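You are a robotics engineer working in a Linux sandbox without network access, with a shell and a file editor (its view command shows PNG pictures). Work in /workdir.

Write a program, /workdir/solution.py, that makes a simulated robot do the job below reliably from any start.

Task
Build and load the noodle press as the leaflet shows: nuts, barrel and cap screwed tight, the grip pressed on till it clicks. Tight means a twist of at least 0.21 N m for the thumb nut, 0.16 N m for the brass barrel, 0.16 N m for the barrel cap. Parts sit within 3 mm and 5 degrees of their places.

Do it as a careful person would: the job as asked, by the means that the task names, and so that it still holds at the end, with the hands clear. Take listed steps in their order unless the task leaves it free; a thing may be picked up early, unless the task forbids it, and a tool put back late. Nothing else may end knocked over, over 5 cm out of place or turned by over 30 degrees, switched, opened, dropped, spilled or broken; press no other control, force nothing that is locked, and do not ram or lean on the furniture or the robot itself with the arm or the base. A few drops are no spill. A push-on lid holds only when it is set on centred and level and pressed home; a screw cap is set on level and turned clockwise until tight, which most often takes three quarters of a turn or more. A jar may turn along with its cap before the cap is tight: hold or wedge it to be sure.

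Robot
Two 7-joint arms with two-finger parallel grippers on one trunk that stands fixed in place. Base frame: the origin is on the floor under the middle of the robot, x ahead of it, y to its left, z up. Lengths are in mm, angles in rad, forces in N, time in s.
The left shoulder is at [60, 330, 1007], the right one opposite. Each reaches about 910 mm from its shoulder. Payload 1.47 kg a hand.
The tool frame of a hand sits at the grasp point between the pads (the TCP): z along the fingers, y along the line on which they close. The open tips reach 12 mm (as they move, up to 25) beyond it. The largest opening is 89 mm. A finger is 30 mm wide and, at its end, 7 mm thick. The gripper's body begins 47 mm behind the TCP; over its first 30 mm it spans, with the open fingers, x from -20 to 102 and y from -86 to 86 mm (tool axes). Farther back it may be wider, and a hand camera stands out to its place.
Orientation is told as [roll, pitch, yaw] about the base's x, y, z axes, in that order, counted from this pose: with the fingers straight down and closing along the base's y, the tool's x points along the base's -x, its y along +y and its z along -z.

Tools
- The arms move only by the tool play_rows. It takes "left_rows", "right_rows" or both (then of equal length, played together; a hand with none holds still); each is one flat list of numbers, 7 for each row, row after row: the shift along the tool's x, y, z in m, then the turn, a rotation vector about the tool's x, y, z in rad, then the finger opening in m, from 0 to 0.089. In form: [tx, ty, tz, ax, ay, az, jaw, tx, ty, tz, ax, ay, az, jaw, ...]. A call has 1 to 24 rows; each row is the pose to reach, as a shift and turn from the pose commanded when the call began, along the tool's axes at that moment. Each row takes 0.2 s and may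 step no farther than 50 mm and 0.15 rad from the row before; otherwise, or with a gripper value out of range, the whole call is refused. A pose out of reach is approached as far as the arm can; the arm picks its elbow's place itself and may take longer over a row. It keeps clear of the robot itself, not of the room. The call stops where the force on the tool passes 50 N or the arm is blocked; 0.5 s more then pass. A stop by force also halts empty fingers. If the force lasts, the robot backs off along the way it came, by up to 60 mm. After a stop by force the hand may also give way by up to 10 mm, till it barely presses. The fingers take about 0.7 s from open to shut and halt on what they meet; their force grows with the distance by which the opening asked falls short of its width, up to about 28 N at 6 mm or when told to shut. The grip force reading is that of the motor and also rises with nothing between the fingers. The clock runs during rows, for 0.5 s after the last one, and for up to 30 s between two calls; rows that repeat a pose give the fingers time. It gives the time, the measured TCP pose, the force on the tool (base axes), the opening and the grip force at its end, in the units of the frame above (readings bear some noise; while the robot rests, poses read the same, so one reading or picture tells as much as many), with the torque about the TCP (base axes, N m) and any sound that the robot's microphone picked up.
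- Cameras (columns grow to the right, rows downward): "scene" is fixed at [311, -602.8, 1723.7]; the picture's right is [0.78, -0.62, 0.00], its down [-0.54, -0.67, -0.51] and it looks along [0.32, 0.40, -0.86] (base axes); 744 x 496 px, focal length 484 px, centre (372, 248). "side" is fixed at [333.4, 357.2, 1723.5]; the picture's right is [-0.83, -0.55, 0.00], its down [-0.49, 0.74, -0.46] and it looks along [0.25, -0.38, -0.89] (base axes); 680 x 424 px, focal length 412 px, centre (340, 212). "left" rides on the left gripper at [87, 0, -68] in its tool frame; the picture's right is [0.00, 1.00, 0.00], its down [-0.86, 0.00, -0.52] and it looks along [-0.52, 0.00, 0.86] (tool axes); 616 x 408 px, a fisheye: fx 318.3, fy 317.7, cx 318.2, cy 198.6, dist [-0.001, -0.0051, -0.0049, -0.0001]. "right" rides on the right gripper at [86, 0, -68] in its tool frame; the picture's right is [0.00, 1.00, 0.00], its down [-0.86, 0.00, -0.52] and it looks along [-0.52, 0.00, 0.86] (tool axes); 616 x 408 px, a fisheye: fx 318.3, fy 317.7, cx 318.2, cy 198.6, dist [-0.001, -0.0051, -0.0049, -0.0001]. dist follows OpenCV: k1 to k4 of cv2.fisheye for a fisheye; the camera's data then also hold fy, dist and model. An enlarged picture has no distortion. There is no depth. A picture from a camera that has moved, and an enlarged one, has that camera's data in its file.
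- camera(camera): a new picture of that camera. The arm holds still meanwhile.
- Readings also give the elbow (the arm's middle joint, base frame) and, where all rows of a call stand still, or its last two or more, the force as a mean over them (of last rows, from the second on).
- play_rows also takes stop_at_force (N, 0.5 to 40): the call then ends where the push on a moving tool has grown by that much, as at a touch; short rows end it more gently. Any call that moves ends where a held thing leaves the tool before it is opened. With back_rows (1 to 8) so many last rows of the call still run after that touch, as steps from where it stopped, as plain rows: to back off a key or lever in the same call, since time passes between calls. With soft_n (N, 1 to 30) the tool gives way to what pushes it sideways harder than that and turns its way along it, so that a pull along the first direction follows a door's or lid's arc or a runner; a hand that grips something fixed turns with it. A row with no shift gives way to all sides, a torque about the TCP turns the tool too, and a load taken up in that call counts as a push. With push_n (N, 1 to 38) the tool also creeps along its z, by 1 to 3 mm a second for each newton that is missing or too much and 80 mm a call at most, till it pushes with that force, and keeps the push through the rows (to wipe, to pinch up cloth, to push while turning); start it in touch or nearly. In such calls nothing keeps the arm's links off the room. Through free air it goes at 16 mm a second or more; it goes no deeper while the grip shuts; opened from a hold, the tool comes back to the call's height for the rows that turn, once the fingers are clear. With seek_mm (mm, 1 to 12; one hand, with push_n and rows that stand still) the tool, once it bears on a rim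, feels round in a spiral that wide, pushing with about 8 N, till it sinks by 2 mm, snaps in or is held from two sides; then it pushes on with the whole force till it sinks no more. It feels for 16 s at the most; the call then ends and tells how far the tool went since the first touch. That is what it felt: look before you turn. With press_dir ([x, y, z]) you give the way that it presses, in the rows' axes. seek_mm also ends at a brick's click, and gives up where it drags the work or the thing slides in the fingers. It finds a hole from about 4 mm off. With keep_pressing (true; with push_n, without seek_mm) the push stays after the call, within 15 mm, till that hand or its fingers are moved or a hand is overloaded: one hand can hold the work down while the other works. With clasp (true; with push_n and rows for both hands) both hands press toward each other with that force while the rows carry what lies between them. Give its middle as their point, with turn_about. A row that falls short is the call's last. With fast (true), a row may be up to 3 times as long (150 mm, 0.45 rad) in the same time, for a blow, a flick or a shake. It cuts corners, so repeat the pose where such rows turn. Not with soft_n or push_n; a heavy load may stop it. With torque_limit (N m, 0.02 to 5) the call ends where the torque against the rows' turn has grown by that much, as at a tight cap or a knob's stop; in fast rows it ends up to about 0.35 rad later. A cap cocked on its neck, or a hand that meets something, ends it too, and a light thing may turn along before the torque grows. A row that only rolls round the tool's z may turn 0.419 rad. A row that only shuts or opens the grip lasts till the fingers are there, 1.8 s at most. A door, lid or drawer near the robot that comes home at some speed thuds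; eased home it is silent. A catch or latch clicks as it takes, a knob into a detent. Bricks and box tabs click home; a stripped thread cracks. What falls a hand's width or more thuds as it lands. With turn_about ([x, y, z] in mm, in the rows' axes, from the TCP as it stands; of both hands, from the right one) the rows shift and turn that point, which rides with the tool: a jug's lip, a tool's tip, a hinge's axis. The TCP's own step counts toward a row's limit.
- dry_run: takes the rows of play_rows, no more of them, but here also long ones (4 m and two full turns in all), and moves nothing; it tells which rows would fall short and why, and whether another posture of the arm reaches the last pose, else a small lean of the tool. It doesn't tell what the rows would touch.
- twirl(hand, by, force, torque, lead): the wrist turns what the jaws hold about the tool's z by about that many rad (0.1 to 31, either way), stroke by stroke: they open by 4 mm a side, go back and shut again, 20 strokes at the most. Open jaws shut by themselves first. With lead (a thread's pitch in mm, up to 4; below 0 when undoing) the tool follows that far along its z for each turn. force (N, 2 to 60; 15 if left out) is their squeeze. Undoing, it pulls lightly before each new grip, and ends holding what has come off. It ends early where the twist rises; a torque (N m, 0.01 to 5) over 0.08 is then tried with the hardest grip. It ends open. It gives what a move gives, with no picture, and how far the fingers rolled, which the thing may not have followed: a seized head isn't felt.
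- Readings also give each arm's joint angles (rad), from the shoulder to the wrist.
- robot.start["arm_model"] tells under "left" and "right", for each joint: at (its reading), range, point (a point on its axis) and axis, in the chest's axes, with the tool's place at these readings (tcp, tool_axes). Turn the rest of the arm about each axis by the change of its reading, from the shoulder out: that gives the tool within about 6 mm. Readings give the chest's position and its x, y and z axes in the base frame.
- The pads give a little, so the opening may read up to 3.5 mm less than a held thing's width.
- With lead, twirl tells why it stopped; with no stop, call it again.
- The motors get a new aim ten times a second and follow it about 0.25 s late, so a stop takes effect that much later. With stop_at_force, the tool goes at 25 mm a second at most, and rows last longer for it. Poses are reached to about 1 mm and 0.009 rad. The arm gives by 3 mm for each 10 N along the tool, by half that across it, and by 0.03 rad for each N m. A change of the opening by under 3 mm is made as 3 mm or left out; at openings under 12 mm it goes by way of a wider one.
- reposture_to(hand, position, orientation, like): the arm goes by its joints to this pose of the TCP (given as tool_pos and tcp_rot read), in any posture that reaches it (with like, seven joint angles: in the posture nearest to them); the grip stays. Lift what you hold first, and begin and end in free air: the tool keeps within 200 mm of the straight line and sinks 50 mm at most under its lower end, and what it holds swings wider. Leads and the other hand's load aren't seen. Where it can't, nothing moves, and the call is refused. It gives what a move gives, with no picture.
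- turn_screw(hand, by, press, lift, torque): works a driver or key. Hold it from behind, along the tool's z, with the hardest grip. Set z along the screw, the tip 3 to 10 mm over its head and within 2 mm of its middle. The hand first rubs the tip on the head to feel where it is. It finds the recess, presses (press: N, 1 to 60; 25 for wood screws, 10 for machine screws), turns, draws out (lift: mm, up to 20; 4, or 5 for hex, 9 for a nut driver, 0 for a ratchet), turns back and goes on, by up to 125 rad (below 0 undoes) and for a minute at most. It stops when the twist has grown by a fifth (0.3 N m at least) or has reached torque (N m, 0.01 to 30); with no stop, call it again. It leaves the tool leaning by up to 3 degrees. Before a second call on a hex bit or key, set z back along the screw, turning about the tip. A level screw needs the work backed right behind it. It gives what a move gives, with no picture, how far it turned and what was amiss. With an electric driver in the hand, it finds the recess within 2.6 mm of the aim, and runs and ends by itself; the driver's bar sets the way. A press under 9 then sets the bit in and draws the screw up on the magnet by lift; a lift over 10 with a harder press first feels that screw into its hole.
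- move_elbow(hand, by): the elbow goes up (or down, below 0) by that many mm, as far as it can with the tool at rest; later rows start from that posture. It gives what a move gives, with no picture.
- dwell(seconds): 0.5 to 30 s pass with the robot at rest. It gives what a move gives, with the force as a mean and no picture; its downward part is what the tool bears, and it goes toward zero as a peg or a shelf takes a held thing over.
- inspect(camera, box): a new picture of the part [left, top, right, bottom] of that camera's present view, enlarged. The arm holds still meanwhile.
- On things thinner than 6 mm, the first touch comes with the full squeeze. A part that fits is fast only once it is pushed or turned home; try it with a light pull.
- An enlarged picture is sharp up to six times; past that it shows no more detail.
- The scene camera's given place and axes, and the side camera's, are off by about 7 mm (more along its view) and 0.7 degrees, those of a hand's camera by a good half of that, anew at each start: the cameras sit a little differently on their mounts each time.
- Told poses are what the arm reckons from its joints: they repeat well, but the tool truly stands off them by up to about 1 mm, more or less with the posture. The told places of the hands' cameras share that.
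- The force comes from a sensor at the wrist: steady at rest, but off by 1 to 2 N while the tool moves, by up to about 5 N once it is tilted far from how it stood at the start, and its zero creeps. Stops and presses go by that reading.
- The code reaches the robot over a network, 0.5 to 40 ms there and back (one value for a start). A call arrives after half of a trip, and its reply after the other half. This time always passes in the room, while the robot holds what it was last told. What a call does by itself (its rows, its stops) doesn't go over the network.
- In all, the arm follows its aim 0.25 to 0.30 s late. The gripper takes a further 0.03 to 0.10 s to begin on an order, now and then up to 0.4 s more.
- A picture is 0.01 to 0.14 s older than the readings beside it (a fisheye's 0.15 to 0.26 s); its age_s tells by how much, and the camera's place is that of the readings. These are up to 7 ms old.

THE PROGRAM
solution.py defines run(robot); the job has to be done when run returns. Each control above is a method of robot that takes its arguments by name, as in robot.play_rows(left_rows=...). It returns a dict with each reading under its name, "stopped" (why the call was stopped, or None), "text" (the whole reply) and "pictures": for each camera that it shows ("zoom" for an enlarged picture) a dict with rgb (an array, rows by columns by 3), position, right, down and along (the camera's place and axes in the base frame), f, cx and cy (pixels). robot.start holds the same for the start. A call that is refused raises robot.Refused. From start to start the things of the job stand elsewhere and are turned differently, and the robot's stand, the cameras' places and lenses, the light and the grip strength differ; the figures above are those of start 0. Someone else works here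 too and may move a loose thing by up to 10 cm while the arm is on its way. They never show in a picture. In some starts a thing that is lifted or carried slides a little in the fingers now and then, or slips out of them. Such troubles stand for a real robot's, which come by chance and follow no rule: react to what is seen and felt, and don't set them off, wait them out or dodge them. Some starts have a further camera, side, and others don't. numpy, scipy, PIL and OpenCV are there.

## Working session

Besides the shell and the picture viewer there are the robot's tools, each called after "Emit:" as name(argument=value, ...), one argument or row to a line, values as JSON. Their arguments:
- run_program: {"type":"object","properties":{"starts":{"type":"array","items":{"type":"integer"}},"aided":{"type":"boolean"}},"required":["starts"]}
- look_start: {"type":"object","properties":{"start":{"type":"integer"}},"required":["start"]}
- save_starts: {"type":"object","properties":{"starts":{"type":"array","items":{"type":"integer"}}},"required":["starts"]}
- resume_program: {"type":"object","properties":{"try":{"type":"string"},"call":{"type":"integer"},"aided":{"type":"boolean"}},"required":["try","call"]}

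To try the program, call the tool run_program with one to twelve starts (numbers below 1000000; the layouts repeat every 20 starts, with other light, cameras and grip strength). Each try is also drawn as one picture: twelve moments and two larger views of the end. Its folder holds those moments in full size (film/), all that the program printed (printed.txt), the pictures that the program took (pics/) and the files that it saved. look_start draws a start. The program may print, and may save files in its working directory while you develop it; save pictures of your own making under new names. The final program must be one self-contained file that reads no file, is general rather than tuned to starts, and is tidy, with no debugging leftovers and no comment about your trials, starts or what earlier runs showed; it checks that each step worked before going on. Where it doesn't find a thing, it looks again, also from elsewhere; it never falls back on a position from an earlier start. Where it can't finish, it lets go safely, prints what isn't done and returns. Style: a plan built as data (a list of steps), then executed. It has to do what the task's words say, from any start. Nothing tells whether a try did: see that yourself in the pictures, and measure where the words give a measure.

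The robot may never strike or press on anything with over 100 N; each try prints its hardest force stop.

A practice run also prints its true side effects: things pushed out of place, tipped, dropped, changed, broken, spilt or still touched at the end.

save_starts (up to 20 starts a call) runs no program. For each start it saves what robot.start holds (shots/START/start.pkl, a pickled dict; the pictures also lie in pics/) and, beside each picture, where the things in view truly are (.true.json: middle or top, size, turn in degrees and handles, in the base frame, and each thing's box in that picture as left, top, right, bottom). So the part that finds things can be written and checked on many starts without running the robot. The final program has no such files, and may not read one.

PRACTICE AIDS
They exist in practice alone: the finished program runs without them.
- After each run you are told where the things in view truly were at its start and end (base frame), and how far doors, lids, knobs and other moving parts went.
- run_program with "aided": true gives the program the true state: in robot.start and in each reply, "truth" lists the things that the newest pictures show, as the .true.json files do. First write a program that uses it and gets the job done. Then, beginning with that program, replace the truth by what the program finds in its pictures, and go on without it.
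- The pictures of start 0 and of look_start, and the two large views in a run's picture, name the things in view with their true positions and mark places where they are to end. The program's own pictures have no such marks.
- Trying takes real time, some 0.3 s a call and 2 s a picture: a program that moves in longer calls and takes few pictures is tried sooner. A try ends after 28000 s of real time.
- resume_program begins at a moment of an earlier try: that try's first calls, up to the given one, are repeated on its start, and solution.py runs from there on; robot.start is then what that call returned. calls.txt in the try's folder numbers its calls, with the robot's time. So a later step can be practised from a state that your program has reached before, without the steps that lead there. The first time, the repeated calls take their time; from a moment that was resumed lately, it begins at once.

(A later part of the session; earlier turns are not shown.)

Emit:
run_program(
  starts=[80,82,84,85,86,88,90,92,95,96,98,99],
  aided=true,
)

```text
start 80: the program ran to its end; ended at 392 s after 227 calls; force stops 0; side effects: press leg2 is still touched; picture: runs/019_start80/film.png
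truly, at the start (base frame, mm): press base middle [675.0, -100.0, 799.0], turned -90.0 degrees; catching cup middle [770.0, -299.0, 756.0], turned -97.0 degrees; press yoke middle [666.0, 112.0, 750.0], turned 128.0 degrees; press leg middle [578.0, 302.0, 787.0], turned -98.0 degrees; press leg middle [627.0, 295.0, 787.0], turned -98.0 degrees; press leg middle [677.0, 288.0, 787.0], turned -98.0 degrees; noodle die middle [574.0, -296.0, 748.0], turned -30.0 degrees; dough roll middle [657.0, -289.0, 757.0], turned -127.0 degrees; press plunger middle [650.0, -458.0, 783.0], turned 67.0 degrees; thumb nut middle [810.0, 49.0, 748.0], turned -130.0 degrees; thumb nut middle [523.0, 173.0, 748.0], turned -12.0 degrees; thumb nut middle [828.0, 130.0, 748.0], turned 9.0 degrees; brass barrel middle [538.0, -526.0, 767.0], turned -42.0 degrees; barrel cap middle [656.0, -368.0, 748.0], turned -159.0 degrees; plunger grip middle [886.0, -314.0, 755.0], turned -43.0 degrees
truly, at the end (base frame, mm): press base middle [675.0, -100.0, 799.0], turned -90.0 degrees; catching cup middle [675.0, -100.0, 772.0], turned -47.0 degrees; press yoke middle [666.0, 112.0, 750.0], turned 128.0 degrees; press leg middle [639.0, -37.0, 793.0], turned -130.0 degrees; press leg middle [639.0, -162.0, 793.0], turned -101.0 degrees; press leg middle [782.0, 333.0, 778.0], turned -88.0 degrees; noodle die middle [574.0, -296.0, 748.0], turned -30.0 degrees; dough roll middle [657.0, -289.0, 757.0], turned -127.0 degrees; press plunger middle [650.0, -458.0, 783.0], turned 67.0 degrees; thumb nut middle [810.0, 49.0, 748.0], turned -130.0 degrees; thumb nut middle [523.0, 173.0, 748.0], turned -12.0 degrees; thumb nut middle [828.0, 130.0, 748.0], turned 9.0 degrees; brass barrel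 middle [538.0, -526.0, 767.0], turned -42.0 degrees; barrel cap middle [656.0, -368.0, 748.0], turned -159.0 degrees; plunger grip middle [886.0, -314.0, 755.0], turned -43.0 degrees; peg board middle [627.0, 295.0, 754.0], turned -98.0 degrees
trouble: the leg does not go into its place
trouble: the leg did not come down on the table
trouble: the leg did not come down on the table
trouble: the leg did not come down on the table
trouble: the leg did not come down on the table
Stopped because the leg did not come down on the table. Not done: leg, yoke, nut, nut, nut, die, barrel, dough, plunger, cap, grip.
The left hand is not clear, because the leg did not come down on the table.

start 82: the program ran to its end; ended at 1240 s after 733 calls; force stops 0; side effects: none; picture: runs/019_start82/film.png
truly, at the start (base frame, mm): press base middle [675.0, -150.0, 799.0], turned -90.0 degrees; catching cup middle [794.0, -339.0, 756.0], turned -130.0 degrees; press yoke middle [703.0, 67.0, 750.0], turned -81.0 degrees; press leg middle [616.0, 245.0, 787.0], turned -80.0 degrees; press leg middle [665.0, 253.0, 787.0], turned -80.0 degrees; press leg middle [714.0, 262.0, 787.0], turned -80.0 degrees; noodle die middle [543.0, -101.0, 748.0], turned -107.0 degrees; dough roll middle [789.0, -450.0, 757.0], turned -126.0 degrees; press plunger middle [534.0, -304.0, 783.0], turned 137.0 degrees; thumb nut middle [549.0, 51.0, 748.0], turned -28.0 degrees; thumb nut middle [544.0, 109.0, 748.0], turned 155.0 degrees; thumb nut middle [517.0, 251.0, 748.0], turned -116.0 degrees; brass barrel middle [602.0, -467.0, 767.0], turned 11.0 degrees; barrel cap middle [826.0, -140.0, 748.0], turned -158.0 degrees; plunger grip middle [649.0, -596.0, 755.0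], turned 130.0 degrees
truly, at the end (base frame, mm): press base middle [674.0, -151.0, 799.0], turned -91.0 degrees; catching cup middle [674.0, -153.0, 772.0], turned -71.0 degrees; press yoke middle [693.0, -151.0, 841.0], turned -90.0 degrees; press leg middle [638.0, -89.0, 793.0], turned -107.0 degrees; press leg middle [637.0, -213.0, 793.0], turned -159.0 degrees; press leg middle [746.0, -152.0, 793.0], turned -70.0 degrees; noodle die middle [675.0, -151.0, 852.0], turned -37.0 degrees; dough roll middle [676.0, -153.0, 878.0], turned -107.0 degrees; press plunger middle [674.0, -152.0, 939.0], turned 146.0 degrees; thumb nut middle [638.0, -213.0, 852.0], turned -86.0 degrees; thumb nut middle [639.0, -88.0, 852.0], turned 121.0 degrees; thumb nut middle [746.0, -152.0, 852.0], turned -169.0 degrees; brass barrel middle [675.0, -151.0, 882.0], turned 164.0 degrees; barrel cap middle [675.0, -151.0, 918.0], turned 25.0 degrees; plunger grip middle [674.0, -152.0, 986.0], turned 169.0 degrees; green cruet middle [140.0, -910.0, 797.0], turned -180.0 degrees
trouble: the right arm did not arrive: stopped in row 5 (right hand): the held thing left the tool; the commanded pose is now the measured one

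start 84: the program ran to its end; ended at 1438 s after 874 calls; force stops 0; side effects: press dough broken; picture: runs/019_start84/film.png
truly, at the start (base frame, mm): press base middle [687.0, -43.0, 799.0], turned -1.0 degrees; catching cup middle [832.0, -230.0, 756.0], turned 72.0 degrees; press yoke middle [808.0, 165.0, 750.0], turned -118.0 degrees; press leg middle [615.0, 349.0, 787.0], turned -103.0 degrees; press leg middle [663.0, 338.0, 787.0], turned -103.0 degrees; press leg middle [712.0, 327.0, 787.0], turned -103.0 degrees; noodle die middle [543.0, -76.0, 748.0], turned 69.0 degrees; dough roll middle [555.0, -361.0, 757.0], turned 16.0 degrees; press plunger middle [570.0, -476.0, 783.0], turned -154.0 degrees; thumb nut middle [546.0, 20.0, 748.0], turned -77.0 degrees; thumb nut middle [544.0, 299.0, 748.0], turned -39.0 degrees; thumb nut middle [837.0, 314.0, 748.0], turned -41.0 degrees; brass barrel middle [647.0, -288.0, 767.0], turned 156.0 degrees; barrel cap middle [548.0, -241.0, 748.0], turned -66.0 degrees; plunger grip middle [768.0, -426.0, 755.0], turned -24.0 degrees
truly, at the end (base frame, mm): press base middle [687.0, -48.0, 799.0], turned -3.0 degrees; catching cup middle [687.0, -47.0, 772.0], turned 129.0 degrees; press yoke middle [702.0, -58.0, 841.0], turned -123.0 degrees; press leg middle [691.0, 24.0, 793.0], turned -130.0 degrees; press leg middle [623.0, -81.0, 793.0], turned -133.0 degrees; press leg middle [747.0, -88.0, 793.0], turned -90.0 degrees; noodle die middle [687.0, -47.0, 852.0], turned 57.0 degrees; dough roll middle [688.0, -47.0, 873.0], turned 51.0 degrees; press plunger middle [687.0, -48.0, 929.0], turned -114.0 degrees; thumb nut middle [623.0, -81.0, 852.0], turned -104.0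 degrees; thumb nut middle [690.0, 24.0, 852.0], turned -73.0 degrees; thumb nut middle [747.0, -87.0, 852.0], turned -89.0 degrees; brass barrel middle [687.0, -48.0, 882.0], turned 139.0 degrees; barrel cap middle [687.0, -48.0, 918.0], turned 179.0 degrees; plunger grip middle [687.0, -48.0, 976.0], turned 17.0 degrees; green cruet middle [140.0, -810.0, 797.0], turned -180.0 degrees
trouble: the grip does not click
trouble: the grip does not click

start 85: the program ran to its end; ended at 1356 s after 770 calls; force stops 0; side effects: none; picture: runs/019_start85/film.png
truly, at the start (base frame, mm): press base middle [675.0, -100.0, 799.0], turned -90.0 degrees; catching cup middle [869.0, -216.0, 756.0], turned 14.0 degrees; press yoke middle [755.0, 103.0, 750.0], turned -105.0 degrees; press leg middle [649.0, 268.0, 787.0], turned -106.0 degrees; press leg middle [697.0, 254.0, 787.0], turned -106.0 degrees; press leg middle [745.0, 241.0, 787.0], turned -106.0 degrees; noodle die middle [666.0, -354.0, 748.0], turned -168.0 degrees; dough roll middle [825.0, -49.0, 757.0], turned 39.0 degrees; press plunger middle [538.0, -161.0, 783.0], turned -18.0 degrees; thumb nut middle [600.0, -348.0, 748.0], turned 76.0 degrees; thumb nut middle [589.0, 58.0, 748.0], turned 37.0 degrees; thumb nut middle [546.0, 258.0, 748.0], turned -162.0 degrees; brass barrel middle [624.0, -440.0, 767.0], turned 14.0 degrees; barrel cap middle [789.0, -435.0, 748.0], turned -120.0 degrees; plunger grip middle [634.0, -236.0, 755.0], turned -13.0 degrees; peg board middle [697.0, 254.0, 754.0], turned -106.0 degrees
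truly, at the end (base frame, mm): press base middle [679.0, -97.0, 799.0], turned -90.0 degrees; catching cup middle [679.0, -96.0, 772.0], turned -106.0 degrees; press yoke middle [697.0, -97.0, 841.0], turned -90.0 degrees; press leg middle [643.0, -35.0, 793.0], turned -145.0 degrees; press leg middle [643.0, -159.0, 793.0], turned -131.0 degrees; press leg middle [751.0, -98.0, 793.0], turned -100.0 degrees; noodle die middle [679.0, -98.0, 852.0], turned -168.0 degrees; dough roll middle [680.0, -95.0, 878.0], turned 84.0 degrees; press plunger middle [679.0, -98.0, 939.0], turned -18.0 degrees; thumb nut middle [751.0, -97.0, 852.0], turned 81.0 degrees; thumb nut middle [643.0, -159.0, 852.0], turned 2.0 degrees; thumb nut middle [643.0, -34.0, 852.0], turned 164.0 degrees; brass barrel middle [679.0, -97.0, 882.0], turned 171.0 degrees; barrel cap middle [679.0, -97.0, 918.0], turned 81.0 degrees; plunger grip middle [679.0, -98.0, 986.0], turned -41.0 degrees; green cruet middle [140.0, -860.0, 797.0], turned -180.0 degrees

start 86: the program ran to its end; ended at 1358 s after 779 calls; force stops 0; side effects: none; picture: runs/019_start86/film.png
truly, at the start (base frame, mm): press base middle [671.0, -91.0, 799.0], turned -85.0 degrees; catching cup middle [718.0, -446.0, 756.0], turned 89.0 degrees; press yoke middle [743.0, 177.0, 750.0], turned 79.0 degrees; press leg middle [656.0, 346.0, 787.0], turned -98.0 degrees; press leg middle [705.0, 339.0, 787.0], turned -98.0 degrees; press leg middle [755.0, 332.0, 787.0], turned -98.0 degrees; noodle die middle [543.0, -437.0, 748.0], turned -119.0 degrees; dough roll middle [850.0, -69.0, 757.0], turned 65.0 degrees; press plunger middle [856.0, -174.0, 783.0], turned -83.0 degrees;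 thumb nut middle [586.0, 132.0, 748.0], turned -160.0 degrees; thumb nut middle [574.0, 215.0, 748.0], turned 172.0 degrees; thumb nut middle [535.0, 130.0, 748.0], turned -7.0 degrees; brass barrel middle [646.0, -274.0, 767.0], turned 125.0 degrees; barrel cap middle [514.0, -158.0, 748.0], turned -27.0 degrees; plunger grip middle [813.0, -288.0, 755.0], turned -1.0 degrees
truly, at the end (base frame, mm): press base middle [671.0, -89.0, 799.0], turned -85.0 degrees; catching cup middle [670.0, -89.0, 772.0], turned 53.0 degrees; press yoke middle [661.0, -75.0, 841.0], turned 35.0 degrees; press leg middle [629.0, -31.0, 793.0], turned -127.0 degrees; press leg middle [642.0, -155.0, 793.0], turned -136.0 degrees; press leg middle [743.0, -83.0, 793.0], turned -104.0 degrees; noodle die middle [672.0, -90.0, 852.0], turned -83.0 degrees; dough roll middle [672.0, -88.0, 878.0], turned 87.0 degrees; press plunger middle [671.0, -90.0, 939.0], turned -78.0 degrees; thumb nut middle [641.0, -155.0, 852.0], turned 160.0 degrees; thumb nut middle [743.0, -83.0, 852.0], turned 134.0 degrees; thumb nut middle [630.0, -31.0, 852.0], turned -33.0 degrees; brass barrel middle [672.0, -90.0, 882.0], turned 174.0 degrees; barrel cap middle [672.0, -90.0, 918.0], turned 152.0 degrees; plunger grip middle [671.0, -90.0, 986.0], turned 14.0 degrees; green cruet middle [140.0, -810.0, 797.0], turned -180.0 degrees
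trouble: the cup does not go into its place

start 88: the program ran to its end; ended at 1271 s after 734 calls; force stops 0; side effects: none; picture: runs/019_start88/film.png
truly, at the start (base frame, mm): press base middle [675.0, -150.0, 799.0], turned -90.0 degrees; catching cup middle [865.0, -168.0, 756.0], turned 13.0 degrees; press yoke middle [698.0, 58.0, 750.0], turned -138.0 degrees; press leg middle [618.0, 233.0, 787.0], turned -106.0 degrees; press leg middle [666.0, 220.0, 787.0], turned -106.0 degrees; press leg middle [714.0, 206.0, 787.0], turned -106.0 degrees; noodle die middle [565.0, -329.0, 748.0], turned -130.0 degrees; dough roll middle [889.0, -281.0, 757.0], turned 161.0 degrees; press plunger middle [543.0, -534.0, 783.0], turned -85.0 degrees; thumb nut middle [529.0, -226.0, 748.0], turned -148.0 degrees; thumb nut middle [531.0, 34.0, 748.0], turned 40.0 degrees; thumb nut middle [868.0, -79.0, 748.0], turned 75.0 degrees; brass barrel middle [639.0, -443.0, 767.0], turned 70.0 degrees; barrel cap middle [805.0, -550.0, 748.0], turned 84.0 degrees; plunger grip middle [730.0, -367.0, 755.0], turned -36.0 degrees
truly, at the end (base frame, mm): press base middle [674.0, -152.0, 799.0], turned -90.0 degrees; catching cup middle [674.0, -152.0, 772.0], turned -38.0 degrees; press yoke middle [693.0, -152.0, 841.0], turned -90.0 degrees; press leg middle [639.0, -89.0, 793.0], turned -133.0 degrees; press leg middle [639.0, -214.0, 793.0], turned -101.0 degrees; press leg middle [747.0, -152.0, 793.0], turned -171.0 degrees; noodle die middle [675.0, -153.0, 852.0], turned -110.0 degrees; dough roll middle [675.0, -153.0, 878.0], turned -180.0 degrees; press plunger middle [675.0, -153.0, 939.0], turned -46.0 degrees; thumb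 nut middle [639.0, -89.0, 852.0], turned -170.0 degrees; thumb nut middle [638.0, -214.0, 852.0], turned -1.0 degrees; thumb nut middle [746.0, -152.0, 852.0], turned 149.0 degrees; brass barrel middle [675.0, -152.0, 882.0], turned -121.0 degrees; barrel cap middle [675.0, -152.0, 918.0], turned -50.0 degrees; plunger grip middle [675.0, -153.0, 986.0], turned -18.0 degrees; green cruet middle [140.0, -910.0, 797.0], turned -180.0 degrees

start 90: the program ran to its end; ended at 1319 s after 766 calls; force stops 0; side effects: none; picture: runs/019_start90/film.png
truly, at the start (base frame, mm): press base middle [675.0, -150.0, 799.0], turned -90.0 degrees; catching cup middle [731.0, -474.0, 756.0], turned 20.0 degrees; press yoke middle [730.0, 79.0, 750.0], turned -145.0 degrees; press leg middle [645.0, 254.0, 787.0], turned -89.0 degrees; press leg middle [695.0, 254.0, 787.0], turned -89.0 degrees; press leg middle [745.0, 255.0, 787.0], turned -89.0 degrees; noodle die middle [858.0, -104.0, 748.0], turned -14.0 degrees; dough roll middle [568.0, -468.0, 757.0], turned -162.0 degrees; press plunger middle [850.0, -292.0, 783.0], turned -172.0 degrees; thumb nut middle [585.0, 78.0, 748.0], turned -117.0 degrees; thumb nut middle [517.0, 72.0, 748.0], turned 117.0 degrees; thumb nut middle [531.0, -11.0, 748.0], turned 28.0 degrees; brass barrel middle [761.0, -308.0, 767.0], turned -70.0 degrees; barrel cap middle [652.0, -352.0, 748.0], turned 101.0 degrees; plunger grip middle [579.0, -573.0, 755.0], turned -131.0 degrees; peg board middle [695.0, 254.0, 754.0], turned -89.0 degrees
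truly, at the end (base frame, mm): press base middle [674.0, -151.0, 799.0], turned -90.0 degrees; catching cup middle [675.0, -154.0, 772.0], turned 99.0 degrees; press yoke middle [665.0, -168.0, 841.0], turned 149.0 degrees; press leg middle [639.0, -89.0, 793.0], turned -116.0 degrees; press leg middle [638.0, -214.0, 793.0], turned -161.0 degrees; press leg middle [746.0, -152.0, 793.0], turned -91.0 degrees; noodle die middle [675.0, -152.0, 852.0], turned -23.0 degrees; dough roll middle [674.0, -154.0, 878.0], turned -130.0 degrees; press plunger middle [674.0, -153.0, 939.0], turned -161.0 degrees; thumb nut middle [746.0, -152.0, 852.0], turned -158.0 degrees; thumb nut middle [637.0, -213.0, 852.0], turned 63.0 degrees; thumb nut middle [638.0, -89.0, 852.0], turned 4.0 degrees; brass barrel middle [674.0, -152.0, 882.0], turned 168.0 degrees; barrel cap middle [674.0, -152.0, 918.0], turned -57.0 degrees; plunger grip middle [674.0, -153.0, 986.0], turned -90.0 degrees; green cruet middle [140.0, -910.0, 797.0], turned -180.0 degrees
trouble: the right arm did not arrive: stopped in row 5 (right hand): the held thing left the tool; the commanded pose is now the measured one
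trouble: the right arm did not arrive: stopped in row 2 (right hand): the held thing left the tool; the commanded pose is now the measured one
trouble: the dough slipped out of the fingers

start 92: the program ran to its end; ended at 818 s after 495 calls; force stops 0; side effects: none; picture: runs/019_start92/film.png
truly, at the start (base frame, mm): press base middle [680.0, -53.0, 799.0], turned -90.0 degrees; catching cup middle [871.0, -223.0, 756.0], turned -96.0 degrees; press yoke middle [761.0, 168.0, 750.0], turned 159.0 degrees; press leg middle [625.0, 305.0, 787.0], turned -90.0 degrees; press leg middle [675.0, 305.0, 787.0], turned -90.0 degrees; press leg middle [725.0, 305.0, 787.0], turned -90.0 degrees; noodle die middle [545.0, 78.0, 748.0], turned 92.0 degrees; dough roll middle [851.0, 2.0, 757.0], turned 108.0 degrees; press plunger middle [693.0, -294.0, 783.0], turned -8.0 degrees; thumb nut middle [590.0, 210.0, 748.0], turned 10.0 degrees; thumb nut middle [590.0, 371.0, 748.0], turned 132.0 degrees; thumb nut middle [824.0, 355.0, 748.0], turned -156.0 degrees; brass barrel middle [546.0, -203.0, 767.0], turned 74.0 degrees; barrel cap middle [876.0, -386.0, 748.0], turned 109.0 degrees; plunger grip middle [498.0, -297.0, 755.0], turned -167.0 degrees
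truly, at the end (base frame, mm): press base middle [680.0, -53.0, 799.0], turned -90.0 degrees; catching cup middle [679.0, -55.0, 772.0], turned -96.0 degrees; press yoke middle [671.0, -69.0, 841.0], turned 150.0 degrees; press leg middle [643.0, 9.0, 793.0], turned -120.0 degrees; press leg middle [643.0, -116.0, 793.0], turned -117.0 degrees; press leg middle [752.0, -54.0, 793.0], turned -97.0 degrees; noodle die middle [545.0, 78.0, 748.0], turned 92.0 degrees; dough roll middle [641.0, 122.0, 757.0], turned 80.0 degrees; press plunger middle [693.0, -294.0, 783.0], turned -8.0 degrees; thumb nut middle [643.0, 9.0, 852.0], turned -25.0 degrees; thumb nut middle [644.0, -116.0, 852.0], turned 128.0 degrees; thumb nut middle [667.0, 13.0, 770.0], turned 39.0 degrees; brass barrel middle [546.0, -203.0, 767.0], turned 74.0 degrees; barrel cap middle [876.0, -386.0, 748.0], turned 109.0 degrees; plunger grip middle [498.0, -297.0, 755.0], turned -167.0 degrees; green cruet middle [140.0, -810.0, 797.0], turned -180.0 degrees
trouble: the left arm did not arrive: stopped in row 8 (left hand): the held thing left the tool; the commanded pose is now the measured one
trouble: the nut is not where it was
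trouble: the nut is not where it was
trouble: the nut is not where it was
trouble: the nut is not where it was
Stopped because the nut is not where it was. Not done: nut, die, barrel, dough, plunger, cap, grip.

start 95: the program ran to its end; ended at 409 s after 223 calls; force stops 0; side effects: none; picture: runs/019_start95/film.png
truly, at the start (base frame, mm): press base middle [704.0, -59.0, 799.0], turned -3.0 degrees; catching cup middle [781.0, -230.0, 756.0], turned 173.0 degrees; press yoke middle [809.0, 166.0, 750.0], turned 104.0 degrees; press leg middle [685.0, 374.0, 787.0], turned -118.0 degrees; press leg middle [729.0, 350.0, 787.0], turned -118.0 degrees; press leg middle [773.0, 327.0, 787.0], turned -118.0 degrees; noodle die middle [517.0, -402.0, 748.0], turned 178.0 degrees; dough roll middle [555.0, -171.0, 757.0], turned -167.0 degrees; press plunger middle [618.0, -458.0, 783.0], turned -32.0 degrees; thumb nut middle [630.0, 173.0, 748.0], turned -41.0 degrees; thumb nut middle [538.0, 119.0, 748.0], turned -118.0 degrees; thumb nut middle [690.0, 98.0, 748.0], turned 76.0 degrees; brass barrel middle [670.0, -274.0, 767.0], turned -105.0 degrees; barrel cap middle [890.0, -396.0, 748.0], turned 10.0 degrees; plunger grip middle [530.0, -94.0, 755.0], turned 121.0 degrees
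truly, at the end (base frame, mm): press base middle [704.0, -59.0, 799.0], turned -3.0 degrees; catching cup middle [701.0, -60.0, 772.0], turned -168.0 degrees; press yoke middle [877.0, 178.0, 750.0], turned 104.0 degrees; press leg middle [707.0, 13.0, 793.0], turned -133.0 degrees; press leg middle [640.0, -92.0, 793.0], turned -137.0 degrees; press leg middle [764.0, -99.0, 793.0], turned -114.0 degrees; noodle die middle [517.0, -402.0, 748.0], turned 178.0 degrees; dough roll middle [555.0, -171.0, 757.0], turned -167.0 degrees; press plunger middle [618.0, -458.0, 783.0], turned -32.0 degrees; thumb nut middle [630.0, 173.0, 748.0], turned -41.0 degrees; thumb nut middle [538.0, 119.0, 748.0], turned -118.0 degrees; thumb nut middle [690.0, 98.0, 748.0], turned 76.0 degrees; brass barrel middle [670.0, -274.0, 767.0], turned -105.0 degrees; barrel cap middle [890.0, -396.0, 748.0], turned 10.0 degrees; plunger grip middle [530.0, -94.0, 755.0], turned 121.0 degrees; green cruet middle [140.0, -810.0, 797.0], turned -180.0 degrees
trouble: the fingers did not shut on the yoke
trouble: the fingers did not shut on the yoke
trouble: the yoke cannot be taken where it lies
trouble: the fingers did not shut on the yoke
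trouble: the fingers did not shut on the yoke
Stopped because the fingers did not shut on the yoke. Not done: yoke, nut, nut, nut, die, barrel, dough, plunger, cap, grip.

start 96: the program ran to its end; ended at 802 s after 448 calls; force stops 0; side effects: none; picture: runs/019_start96/film.png
truly, at the start (base frame, mm): press base middle [631.0, -40.0, 799.0], turned -91.0 degrees; catching cup middle [834.0, -201.0, 756.0], turned -179.0 degrees; press yoke middle [708.0, 166.0, 750.0], turned -76.0 degrees; press leg middle [625.0, 305.0, 787.0], turned -90.0 degrees; press leg middle [675.0, 305.0, 787.0], turned -90.0 degrees; press leg middle [725.0, 305.0, 787.0], turned -90.0 degrees; noodle die middle [724.0, -262.0, 748.0], turned 101.0 degrees; dough roll middle [592.0, -439.0, 757.0], turned -75.0 degrees; press plunger middle [846.0, -42.0, 783.0], turned -58.0 degrees; thumb nut middle [572.0, 193.0, 748.0], turned -78.0 degrees; thumb nut middle [846.0, 201.0, 748.0], turned -46.0 degrees; thumb nut middle [554.0, 353.0, 748.0], turned -57.0 degrees; brass barrel middle [733.0, -393.0, 767.0], turned -33.0 degrees; barrel cap middle [594.0, -300.0, 748.0], turned 67.0 degrees; plunger grip middle [707.0, -179.0, 755.0], turned 165.0 degrees
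truly, at the end (base frame, mm): press base middle [631.0, -40.0, 799.0], turned -91.0 degrees; catching cup middle [631.0, -41.0, 772.0], turned -71.0 degrees; press yoke middle [649.0, -41.0, 841.0], turned -92.0 degrees; press leg middle [596.0, 22.0, 793.0], turned -121.0 degrees; press leg middle [593.0, -102.0, 793.0], turned -115.0 degrees; press leg middle [703.0, -42.0, 793.0], turned -121.0 degrees; noodle die middle [724.0, -262.0, 748.0], turned 101.0 degrees; dough roll middle [592.0, -439.0, 757.0], turned -75.0 degrees; press plunger middle [846.0, -42.0, 783.0], turned -58.0 degrees; thumb nut middle [593.0, -102.0, 852.0], turned -115.0 degrees; thumb nut middle [702.0, -41.0, 852.0], turned 135.0 degrees; thumb nut middle [596.0, 23.0, 852.0], turned -113.0 degrees; brass barrel middle [733.0, -393.0, 767.0], turned -33.0 degrees; barrel cap middle [594.0, -300.0, 748.0], turned 67.0 degrees; plunger grip middle [707.0, -179.0, 755.0], turned 165.0 degrees; green cruet middle [140.0, -810.0, 797.0], turned -180.0 degrees
trouble: the left arm did not arrive: stopped in row 7 (left hand): the held thing left the tool; the commanded pose is now the measured one
trouble: the left arm did not arrive: stopped in row 6 (left hand): the held thing left the tool; the commanded pose is now the measured one
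trouble: the fingers did not shut on the nut
trouble: the fingers did not shut on the nut
trouble: the fingers did not shut on the nut
trouble: the fingers did not shut on the nut
trouble: the fingers did not shut on the nut
Stopped because the fingers did not shut on the nut. Not done: nut, die, barrel, dough, plunger, cap, grip.

start 98: the program ran to its end; ended at 1295 s after 743 calls; force stops 0; side effects: none; picture: runs/019_start98/film.png
truly, at the start (base frame, mm): press base middle [676.0, -99.0, 799.0], turned -94.0 degrees; catching cup middle [722.0, -482.0, 756.0], turned 39.0 degrees; press yoke middle [676.0, 107.0, 750.0], turned -86.0 degrees; press leg middle [656.0, 251.0, 787.0], turned -72.0 degrees; press leg middle [703.0, 267.0, 787.0], turned -72.0 degrees; press leg middle [751.0, 282.0, 787.0], turned -72.0 degrees; noodle die middle [569.0, -248.0, 748.0], turned 130.0 degrees; dough roll middle [803.0, -238.0, 757.0], turned -179.0 degrees; press plunger middle [668.0, -385.0, 783.0], turned -180.0 degrees; thumb nut middle [854.0, 10.0, 748.0], turned -112.0 degrees; thumb nut middle [533.0, -91.0, 748.0], turned 42.0 degrees; thumb nut middle [511.0, 282.0, 748.0], turned 129.0 degrees; brass barrel middle [550.0, -408.0, 767.0], turned -140.0 degrees; barrel cap middle [855.0, -375.0, 748.0], turned -137.0 degrees; plunger grip middle [711.0, -282.0, 755.0], turned -54.0 degrees; peg board middle [703.0, 267.0, 754.0], turned -72.0 degrees
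truly, at the end (base frame, mm): press base middle [676.0, -97.0, 799.0], turned -96.0 degrees; catching cup middle [676.0, -97.0, 772.0], turned 133.0 degrees; press yoke middle [694.0, -99.0, 841.0], turned -96.0 degrees; press leg middle [646.0, -32.0, 793.0], turned -98.0 degrees; press leg middle [634.0, -155.0, 793.0], turned -106.0 degrees; press leg middle [748.0, -104.0, 793.0], turned -137.0 degrees; noodle die middle [677.0, -97.0, 852.0], turned 145.0 degrees; dough roll middle [676.0, -95.0, 878.0], turned -166.0 degrees; press plunger middle [676.0, -97.0, 939.0], turned -156.0 degrees; thumb nut middle [748.0, -105.0, 852.0], turned -104.0 degrees; thumb nut middle [634.0, -156.0, 852.0], turned -11.0 degrees; thumb nut middle [646.0, -32.0, 852.0], turned 91.0 degrees; brass barrel middle [676.0, -97.0, 882.0], turned 173.0 degrees; barrel cap middle [676.0, -97.0, 918.0], turned 42.0 degrees; plunger grip middle [676.0, -97.0, 986.0], turned -39.0 degrees; green cruet middle [140.0, -860.0, 797.0], turned -180.0 degrees

start 99: the program ran to its end; ended at 1262 s after 747 calls; force stops 0; side effects: none; picture: runs/019_start99/film.png
truly, at the start (base frame, mm): press base middle [677.0, -149.0, 799.0], turned -89.0 degrees; catching cup middle [872.0, -284.0, 756.0], turned 23.0 degrees; press yoke middle [732.0, 94.0, 750.0], turned -175.0 degrees; press leg middle [578.0, 229.0, 787.0], turned -64.0 degrees; press leg middle [622.0, 251.0, 787.0], turned -64.0 degrees; press leg middle [667.0, 273.0, 787.0], turned -64.0 degrees; noodle die middle [531.0, -52.0, 748.0], turned -137.0 degrees; dough roll middle [880.0, -107.0, 757.0], turned -111.0 degrees; press plunger middle [686.0, -475.0, 783.0], turned -174.0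 degrees; thumb nut middle [788.0, -19.0, 748.0], turned -141.0 degrees; thumb nut middle [536.0, 28.0, 748.0], turned -158.0 degrees; thumb nut middle [572.0, 104.0, 748.0], turned 140.0 degrees; brass barrel middle [634.0, -559.0, 767.0], turned 39.0 degrees; barrel cap middle [565.0, -296.0, 748.0], turned 133.0 degrees; plunger grip middle [643.0, -316.0, 755.0], turned -92.0 degrees
truly, at the end (base frame, mm): press base middle [677.0, -148.0, 799.0], turned -90.0 degrees; catching cup middle [676.0, -147.0, 772.0], turned 33.0 degrees; press yoke middle [668.0, -163.0, 841.0], turned 150.0 degrees; press leg middle [641.0, -86.0, 793.0], turned -102.0 degrees; press leg middle [641.0, -210.0, 793.0], turned -140.0 degrees; press leg middle [749.0, -148.0, 793.0], turned -130.0 degrees; noodle die middle [677.0, -147.0, 852.0], turned -146.0 degrees; dough roll middle [676.0, -145.0, 878.0], turned -69.0 degrees; press plunger middle [676.0, -147.0, 939.0], turned -143.0 degrees; thumb nut middle [749.0, -148.0, 852.0], turned -164.0 degrees; thumb nut middle [641.0, -211.0, 852.0], turned 153.0 degrees; thumb nut middle [640.0, -86.0, 852.0], turned 108.0 degrees; brass barrel middle [677.0, -147.0, 882.0], turned 171.0 degrees; barrel cap middle [677.0, -147.0, 918.0], turned -33.0 degrees; plunger grip middle [676.0, -147.0, 986.0], turned -63.0 degrees; green cruet middle [140.0, -910.0, 797.0], turned -180.0 degrees
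```

```bash
cd /workdir; ls runs | tail -13; grep -n -B14 -A8 TROUBLE runs/019_start80/log.txt | cut -c1-260 | head -90
```

```text
018_start79
019_start80
019_start82
019_start84
019_start85
019_start86
019_start88
019_start90
019_start92
019_start95
019_start96
019_start98
019_start99
169-[172 305s]   host tip [0.04 0.06] 0.91
170-[173 305s]   hold leg gap 18.0 [-0.42 -0.24 -0.83] -0.2 q 0.27 [ -0.54  -0.18 -15.06] -0.2 q 0.85 col 0.42 (belief-truth [ 0.9 -0.7 15.1] z[866.0, 941.0] yaw -167.0 tilt 0)
171-[177 313s]   lower: above 76.8 aside [-0.08 -0.19] push [ 0.3 -0.2 -0.3] False
172-[178 315s]   lower: above 47.1 aside [0.22 0.21] push [ 0.  -0.2 -0.1] False
173-[179 317s]   lower: above 17.4 aside [-0.38 -0.39] push [ 0.5 -0.4 -0.1] False
174-[180 318s]   lower: above 15.2 aside [0.42 0.01] push [-0.1 -0.2  0.3] True
175-[181 319s]   lower: above 15.2 aside [ 0.32 -0.39] push [-0.1 -0.2  1.2] True
176-[182 321s]   lower: above 15.1 aside [ 0.02 -0.29] push [0.6 0.1 1.1] True
177-[182 321s]   rests at [72.12 -0.01 31.09] short 15.1
178-[183 333s]    > play_rows the left tool went since the first touch: [-0.4, -0.4, -2.0] | stopped in row 2 (left hand): it sank and bears again, or is held from two sides; the commanded pose is now the measured one
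179-[184 334s]   lower: above 13.3 aside [ 0.8 -0.2] push [0.  0.  0.4] True
180-[185 335s]   lower: above 13.3 aside [ 0.7 -0.2] push [-0.3  0.5  0.9] True
181-[185 335s]   sought; rests at [73.94 -1.91 29.38] short 13.3
182-[186 335s]   stuck (belief-truth [ 3.4 -1.6 12.9] z[756.0, 831.0] yaw -149.0 tilt 0)
183:[187 339s] TROUBLE the leg does not go into its place
184-[189 344s]   travel left [781. 332. 916.] joints [-0.24  0.65  0.37  1.48 -0.73  0.67  0.92] off [ 1.  -0.2 -0.1]
185-[192 346s]   hold leg gap 16.6 [-0.03  0.2   0.66] -0.7 q 0.27 [ -3.57   0.7  -15.8 ] 0.3 q 0.56 col 0.63 (belief-truth [ 3.4  2.  13. ] z[756.0, 831.0] yaw -88.0 tilt 0)
186-[193 348s]   lower: above 13.3 aside [0.37 0.3 ] push [ 0.1 -0.3  1.1] True
187-[194 349s]   lower: above 13.3 aside [0.07 0.1 ] push [-0.1 -0.2  1. ] True
188-[195 350s]   lower: above 13.3 aside [-0.03 -0.  ] push [ 0.  -0.2  0.8] True
189:[195 350s] TROUBLE the leg did not come down on the table
190-[197 354s]   travel left [781. 332. 916.] joints [-0.24  0.65  0.36  1.49 -0.73  0.66  0.92] off [ 0.4 -0.2 -0.1]
191-[200 357s]   hold leg gap 16.6 [0.2  0.19 1.41] -0.7 q 0.23 [ -3.99   0.49 -15.75] -0.4 q 0.56 col 0.67 (belief-truth [ 3.7  1.9 13.1] z[756.0, 832.0] yaw -88.0 tilt 1)
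192-[201 359s]   lower: above 13.2 aside [0.17 0.6 ] push [ 0.3 -0.1  0.6] True
193-[202 360s]   lower: above 13.3 aside [0.27 0.6 ] push [ 0.4 -0.1  0.7] True
194-[203 361s]   lower: above 13.3 aside [0.57 0.2 ] push [ 0.5 -0.3  0.5] True
195:[203 361s] TROUBLE the leg did not come down on the table
196-[205 365s]   travel left [781. 332. 916.] joints [-0.23  0.65  0.35  1.49 -0.72  0.67  0.93] off [ 0.1 -0.3  0.2]
197-[208 367s]   hold leg gap 16.9 [-1.36  0.15 -1.02] -1.7 q 0.21 [ -4.1    0.45 -15.68] -0.9 q 0.50 col 0.63 (belief-truth [ 3.4  1.6 13.1] z[756.0, 832.0] yaw -89.0 tilt 1)
198-[209 369s]   lower: above 13.2 aside [-0.03 -0.1 ] push [-0.2 -0.4  0.6] True
199-[210 370s]   lower: above 13.3 aside [ 0.27 -0.3 ] push [-0.5 -0.5  0.7] True
200-[211 371s]   lower: above 13.3 aside [ 0.47 -0.6 ] push [-0.1 -0.6  1.1] True
201:[211 371s] TROUBLE the leg did not come down on the table
202-[213 375s]   travel left [781. 332. 916.] joints [-0.23  0.65  0.35  1.49 -0.7   0.66  0.91] off [-0.2 -0.2 -0. ]
203-[216 378s]   hold leg gap 16.9 [-0.11  0.09  0.67] -0.8 q 0.15 [ -4.59   0.15 -15.94] -1.6 q 0.42 col 0.63 (belief-truth [ 4.   1.5 13.3] z[757.0, 832.0] yaw -88.0 tilt 2)
204-[217 380s]   lower: above 13.0 aside [0.97 0.2 ] push [0.2 0.  0.8] True
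205-[218 380s]   lower: above 13.1 aside [ 0.47 -0.4 ] push [ 0.  -0.1  0. ] True
206-[219 382s]   lower: above 13.1 aside [ 0.57 -0.4 ] push [0.2 0.  1. ] True
207:[219 382s] TROUBLE the leg did not come down on the table
208-[221 386s]   travel left [781. 332. 916.] joints [-0.22  0.64  0.34  1.49 -0.71  0.66  0.92] off [ 0.1  0.1 -0.1]
209-[224 388s]   hold leg gap 16.9 [-1.68  0.03 -1.19] -2.2 q 0.20 [ -4.18   0.04 -14.39] -2.2 q 0.60 col 0.6 (belief-truth [ 4.4  1.6 12.7] z[757.0, 833.0] yaw -89.0 tilt 2)
210-[225 390s]   lower: above 13.1 aside [0.27 0.3 ] push [-0.4 -0.2  1.3] True
211-[226 391s]   lower: above 13.0 aside [0.37 0.5 ] push [-0.3  0.4  0.6] True
212-[227 392s]   lower: above 13.1 aside [0.07 0.3 ] push [-0.1 -0.4  1.2] True
```

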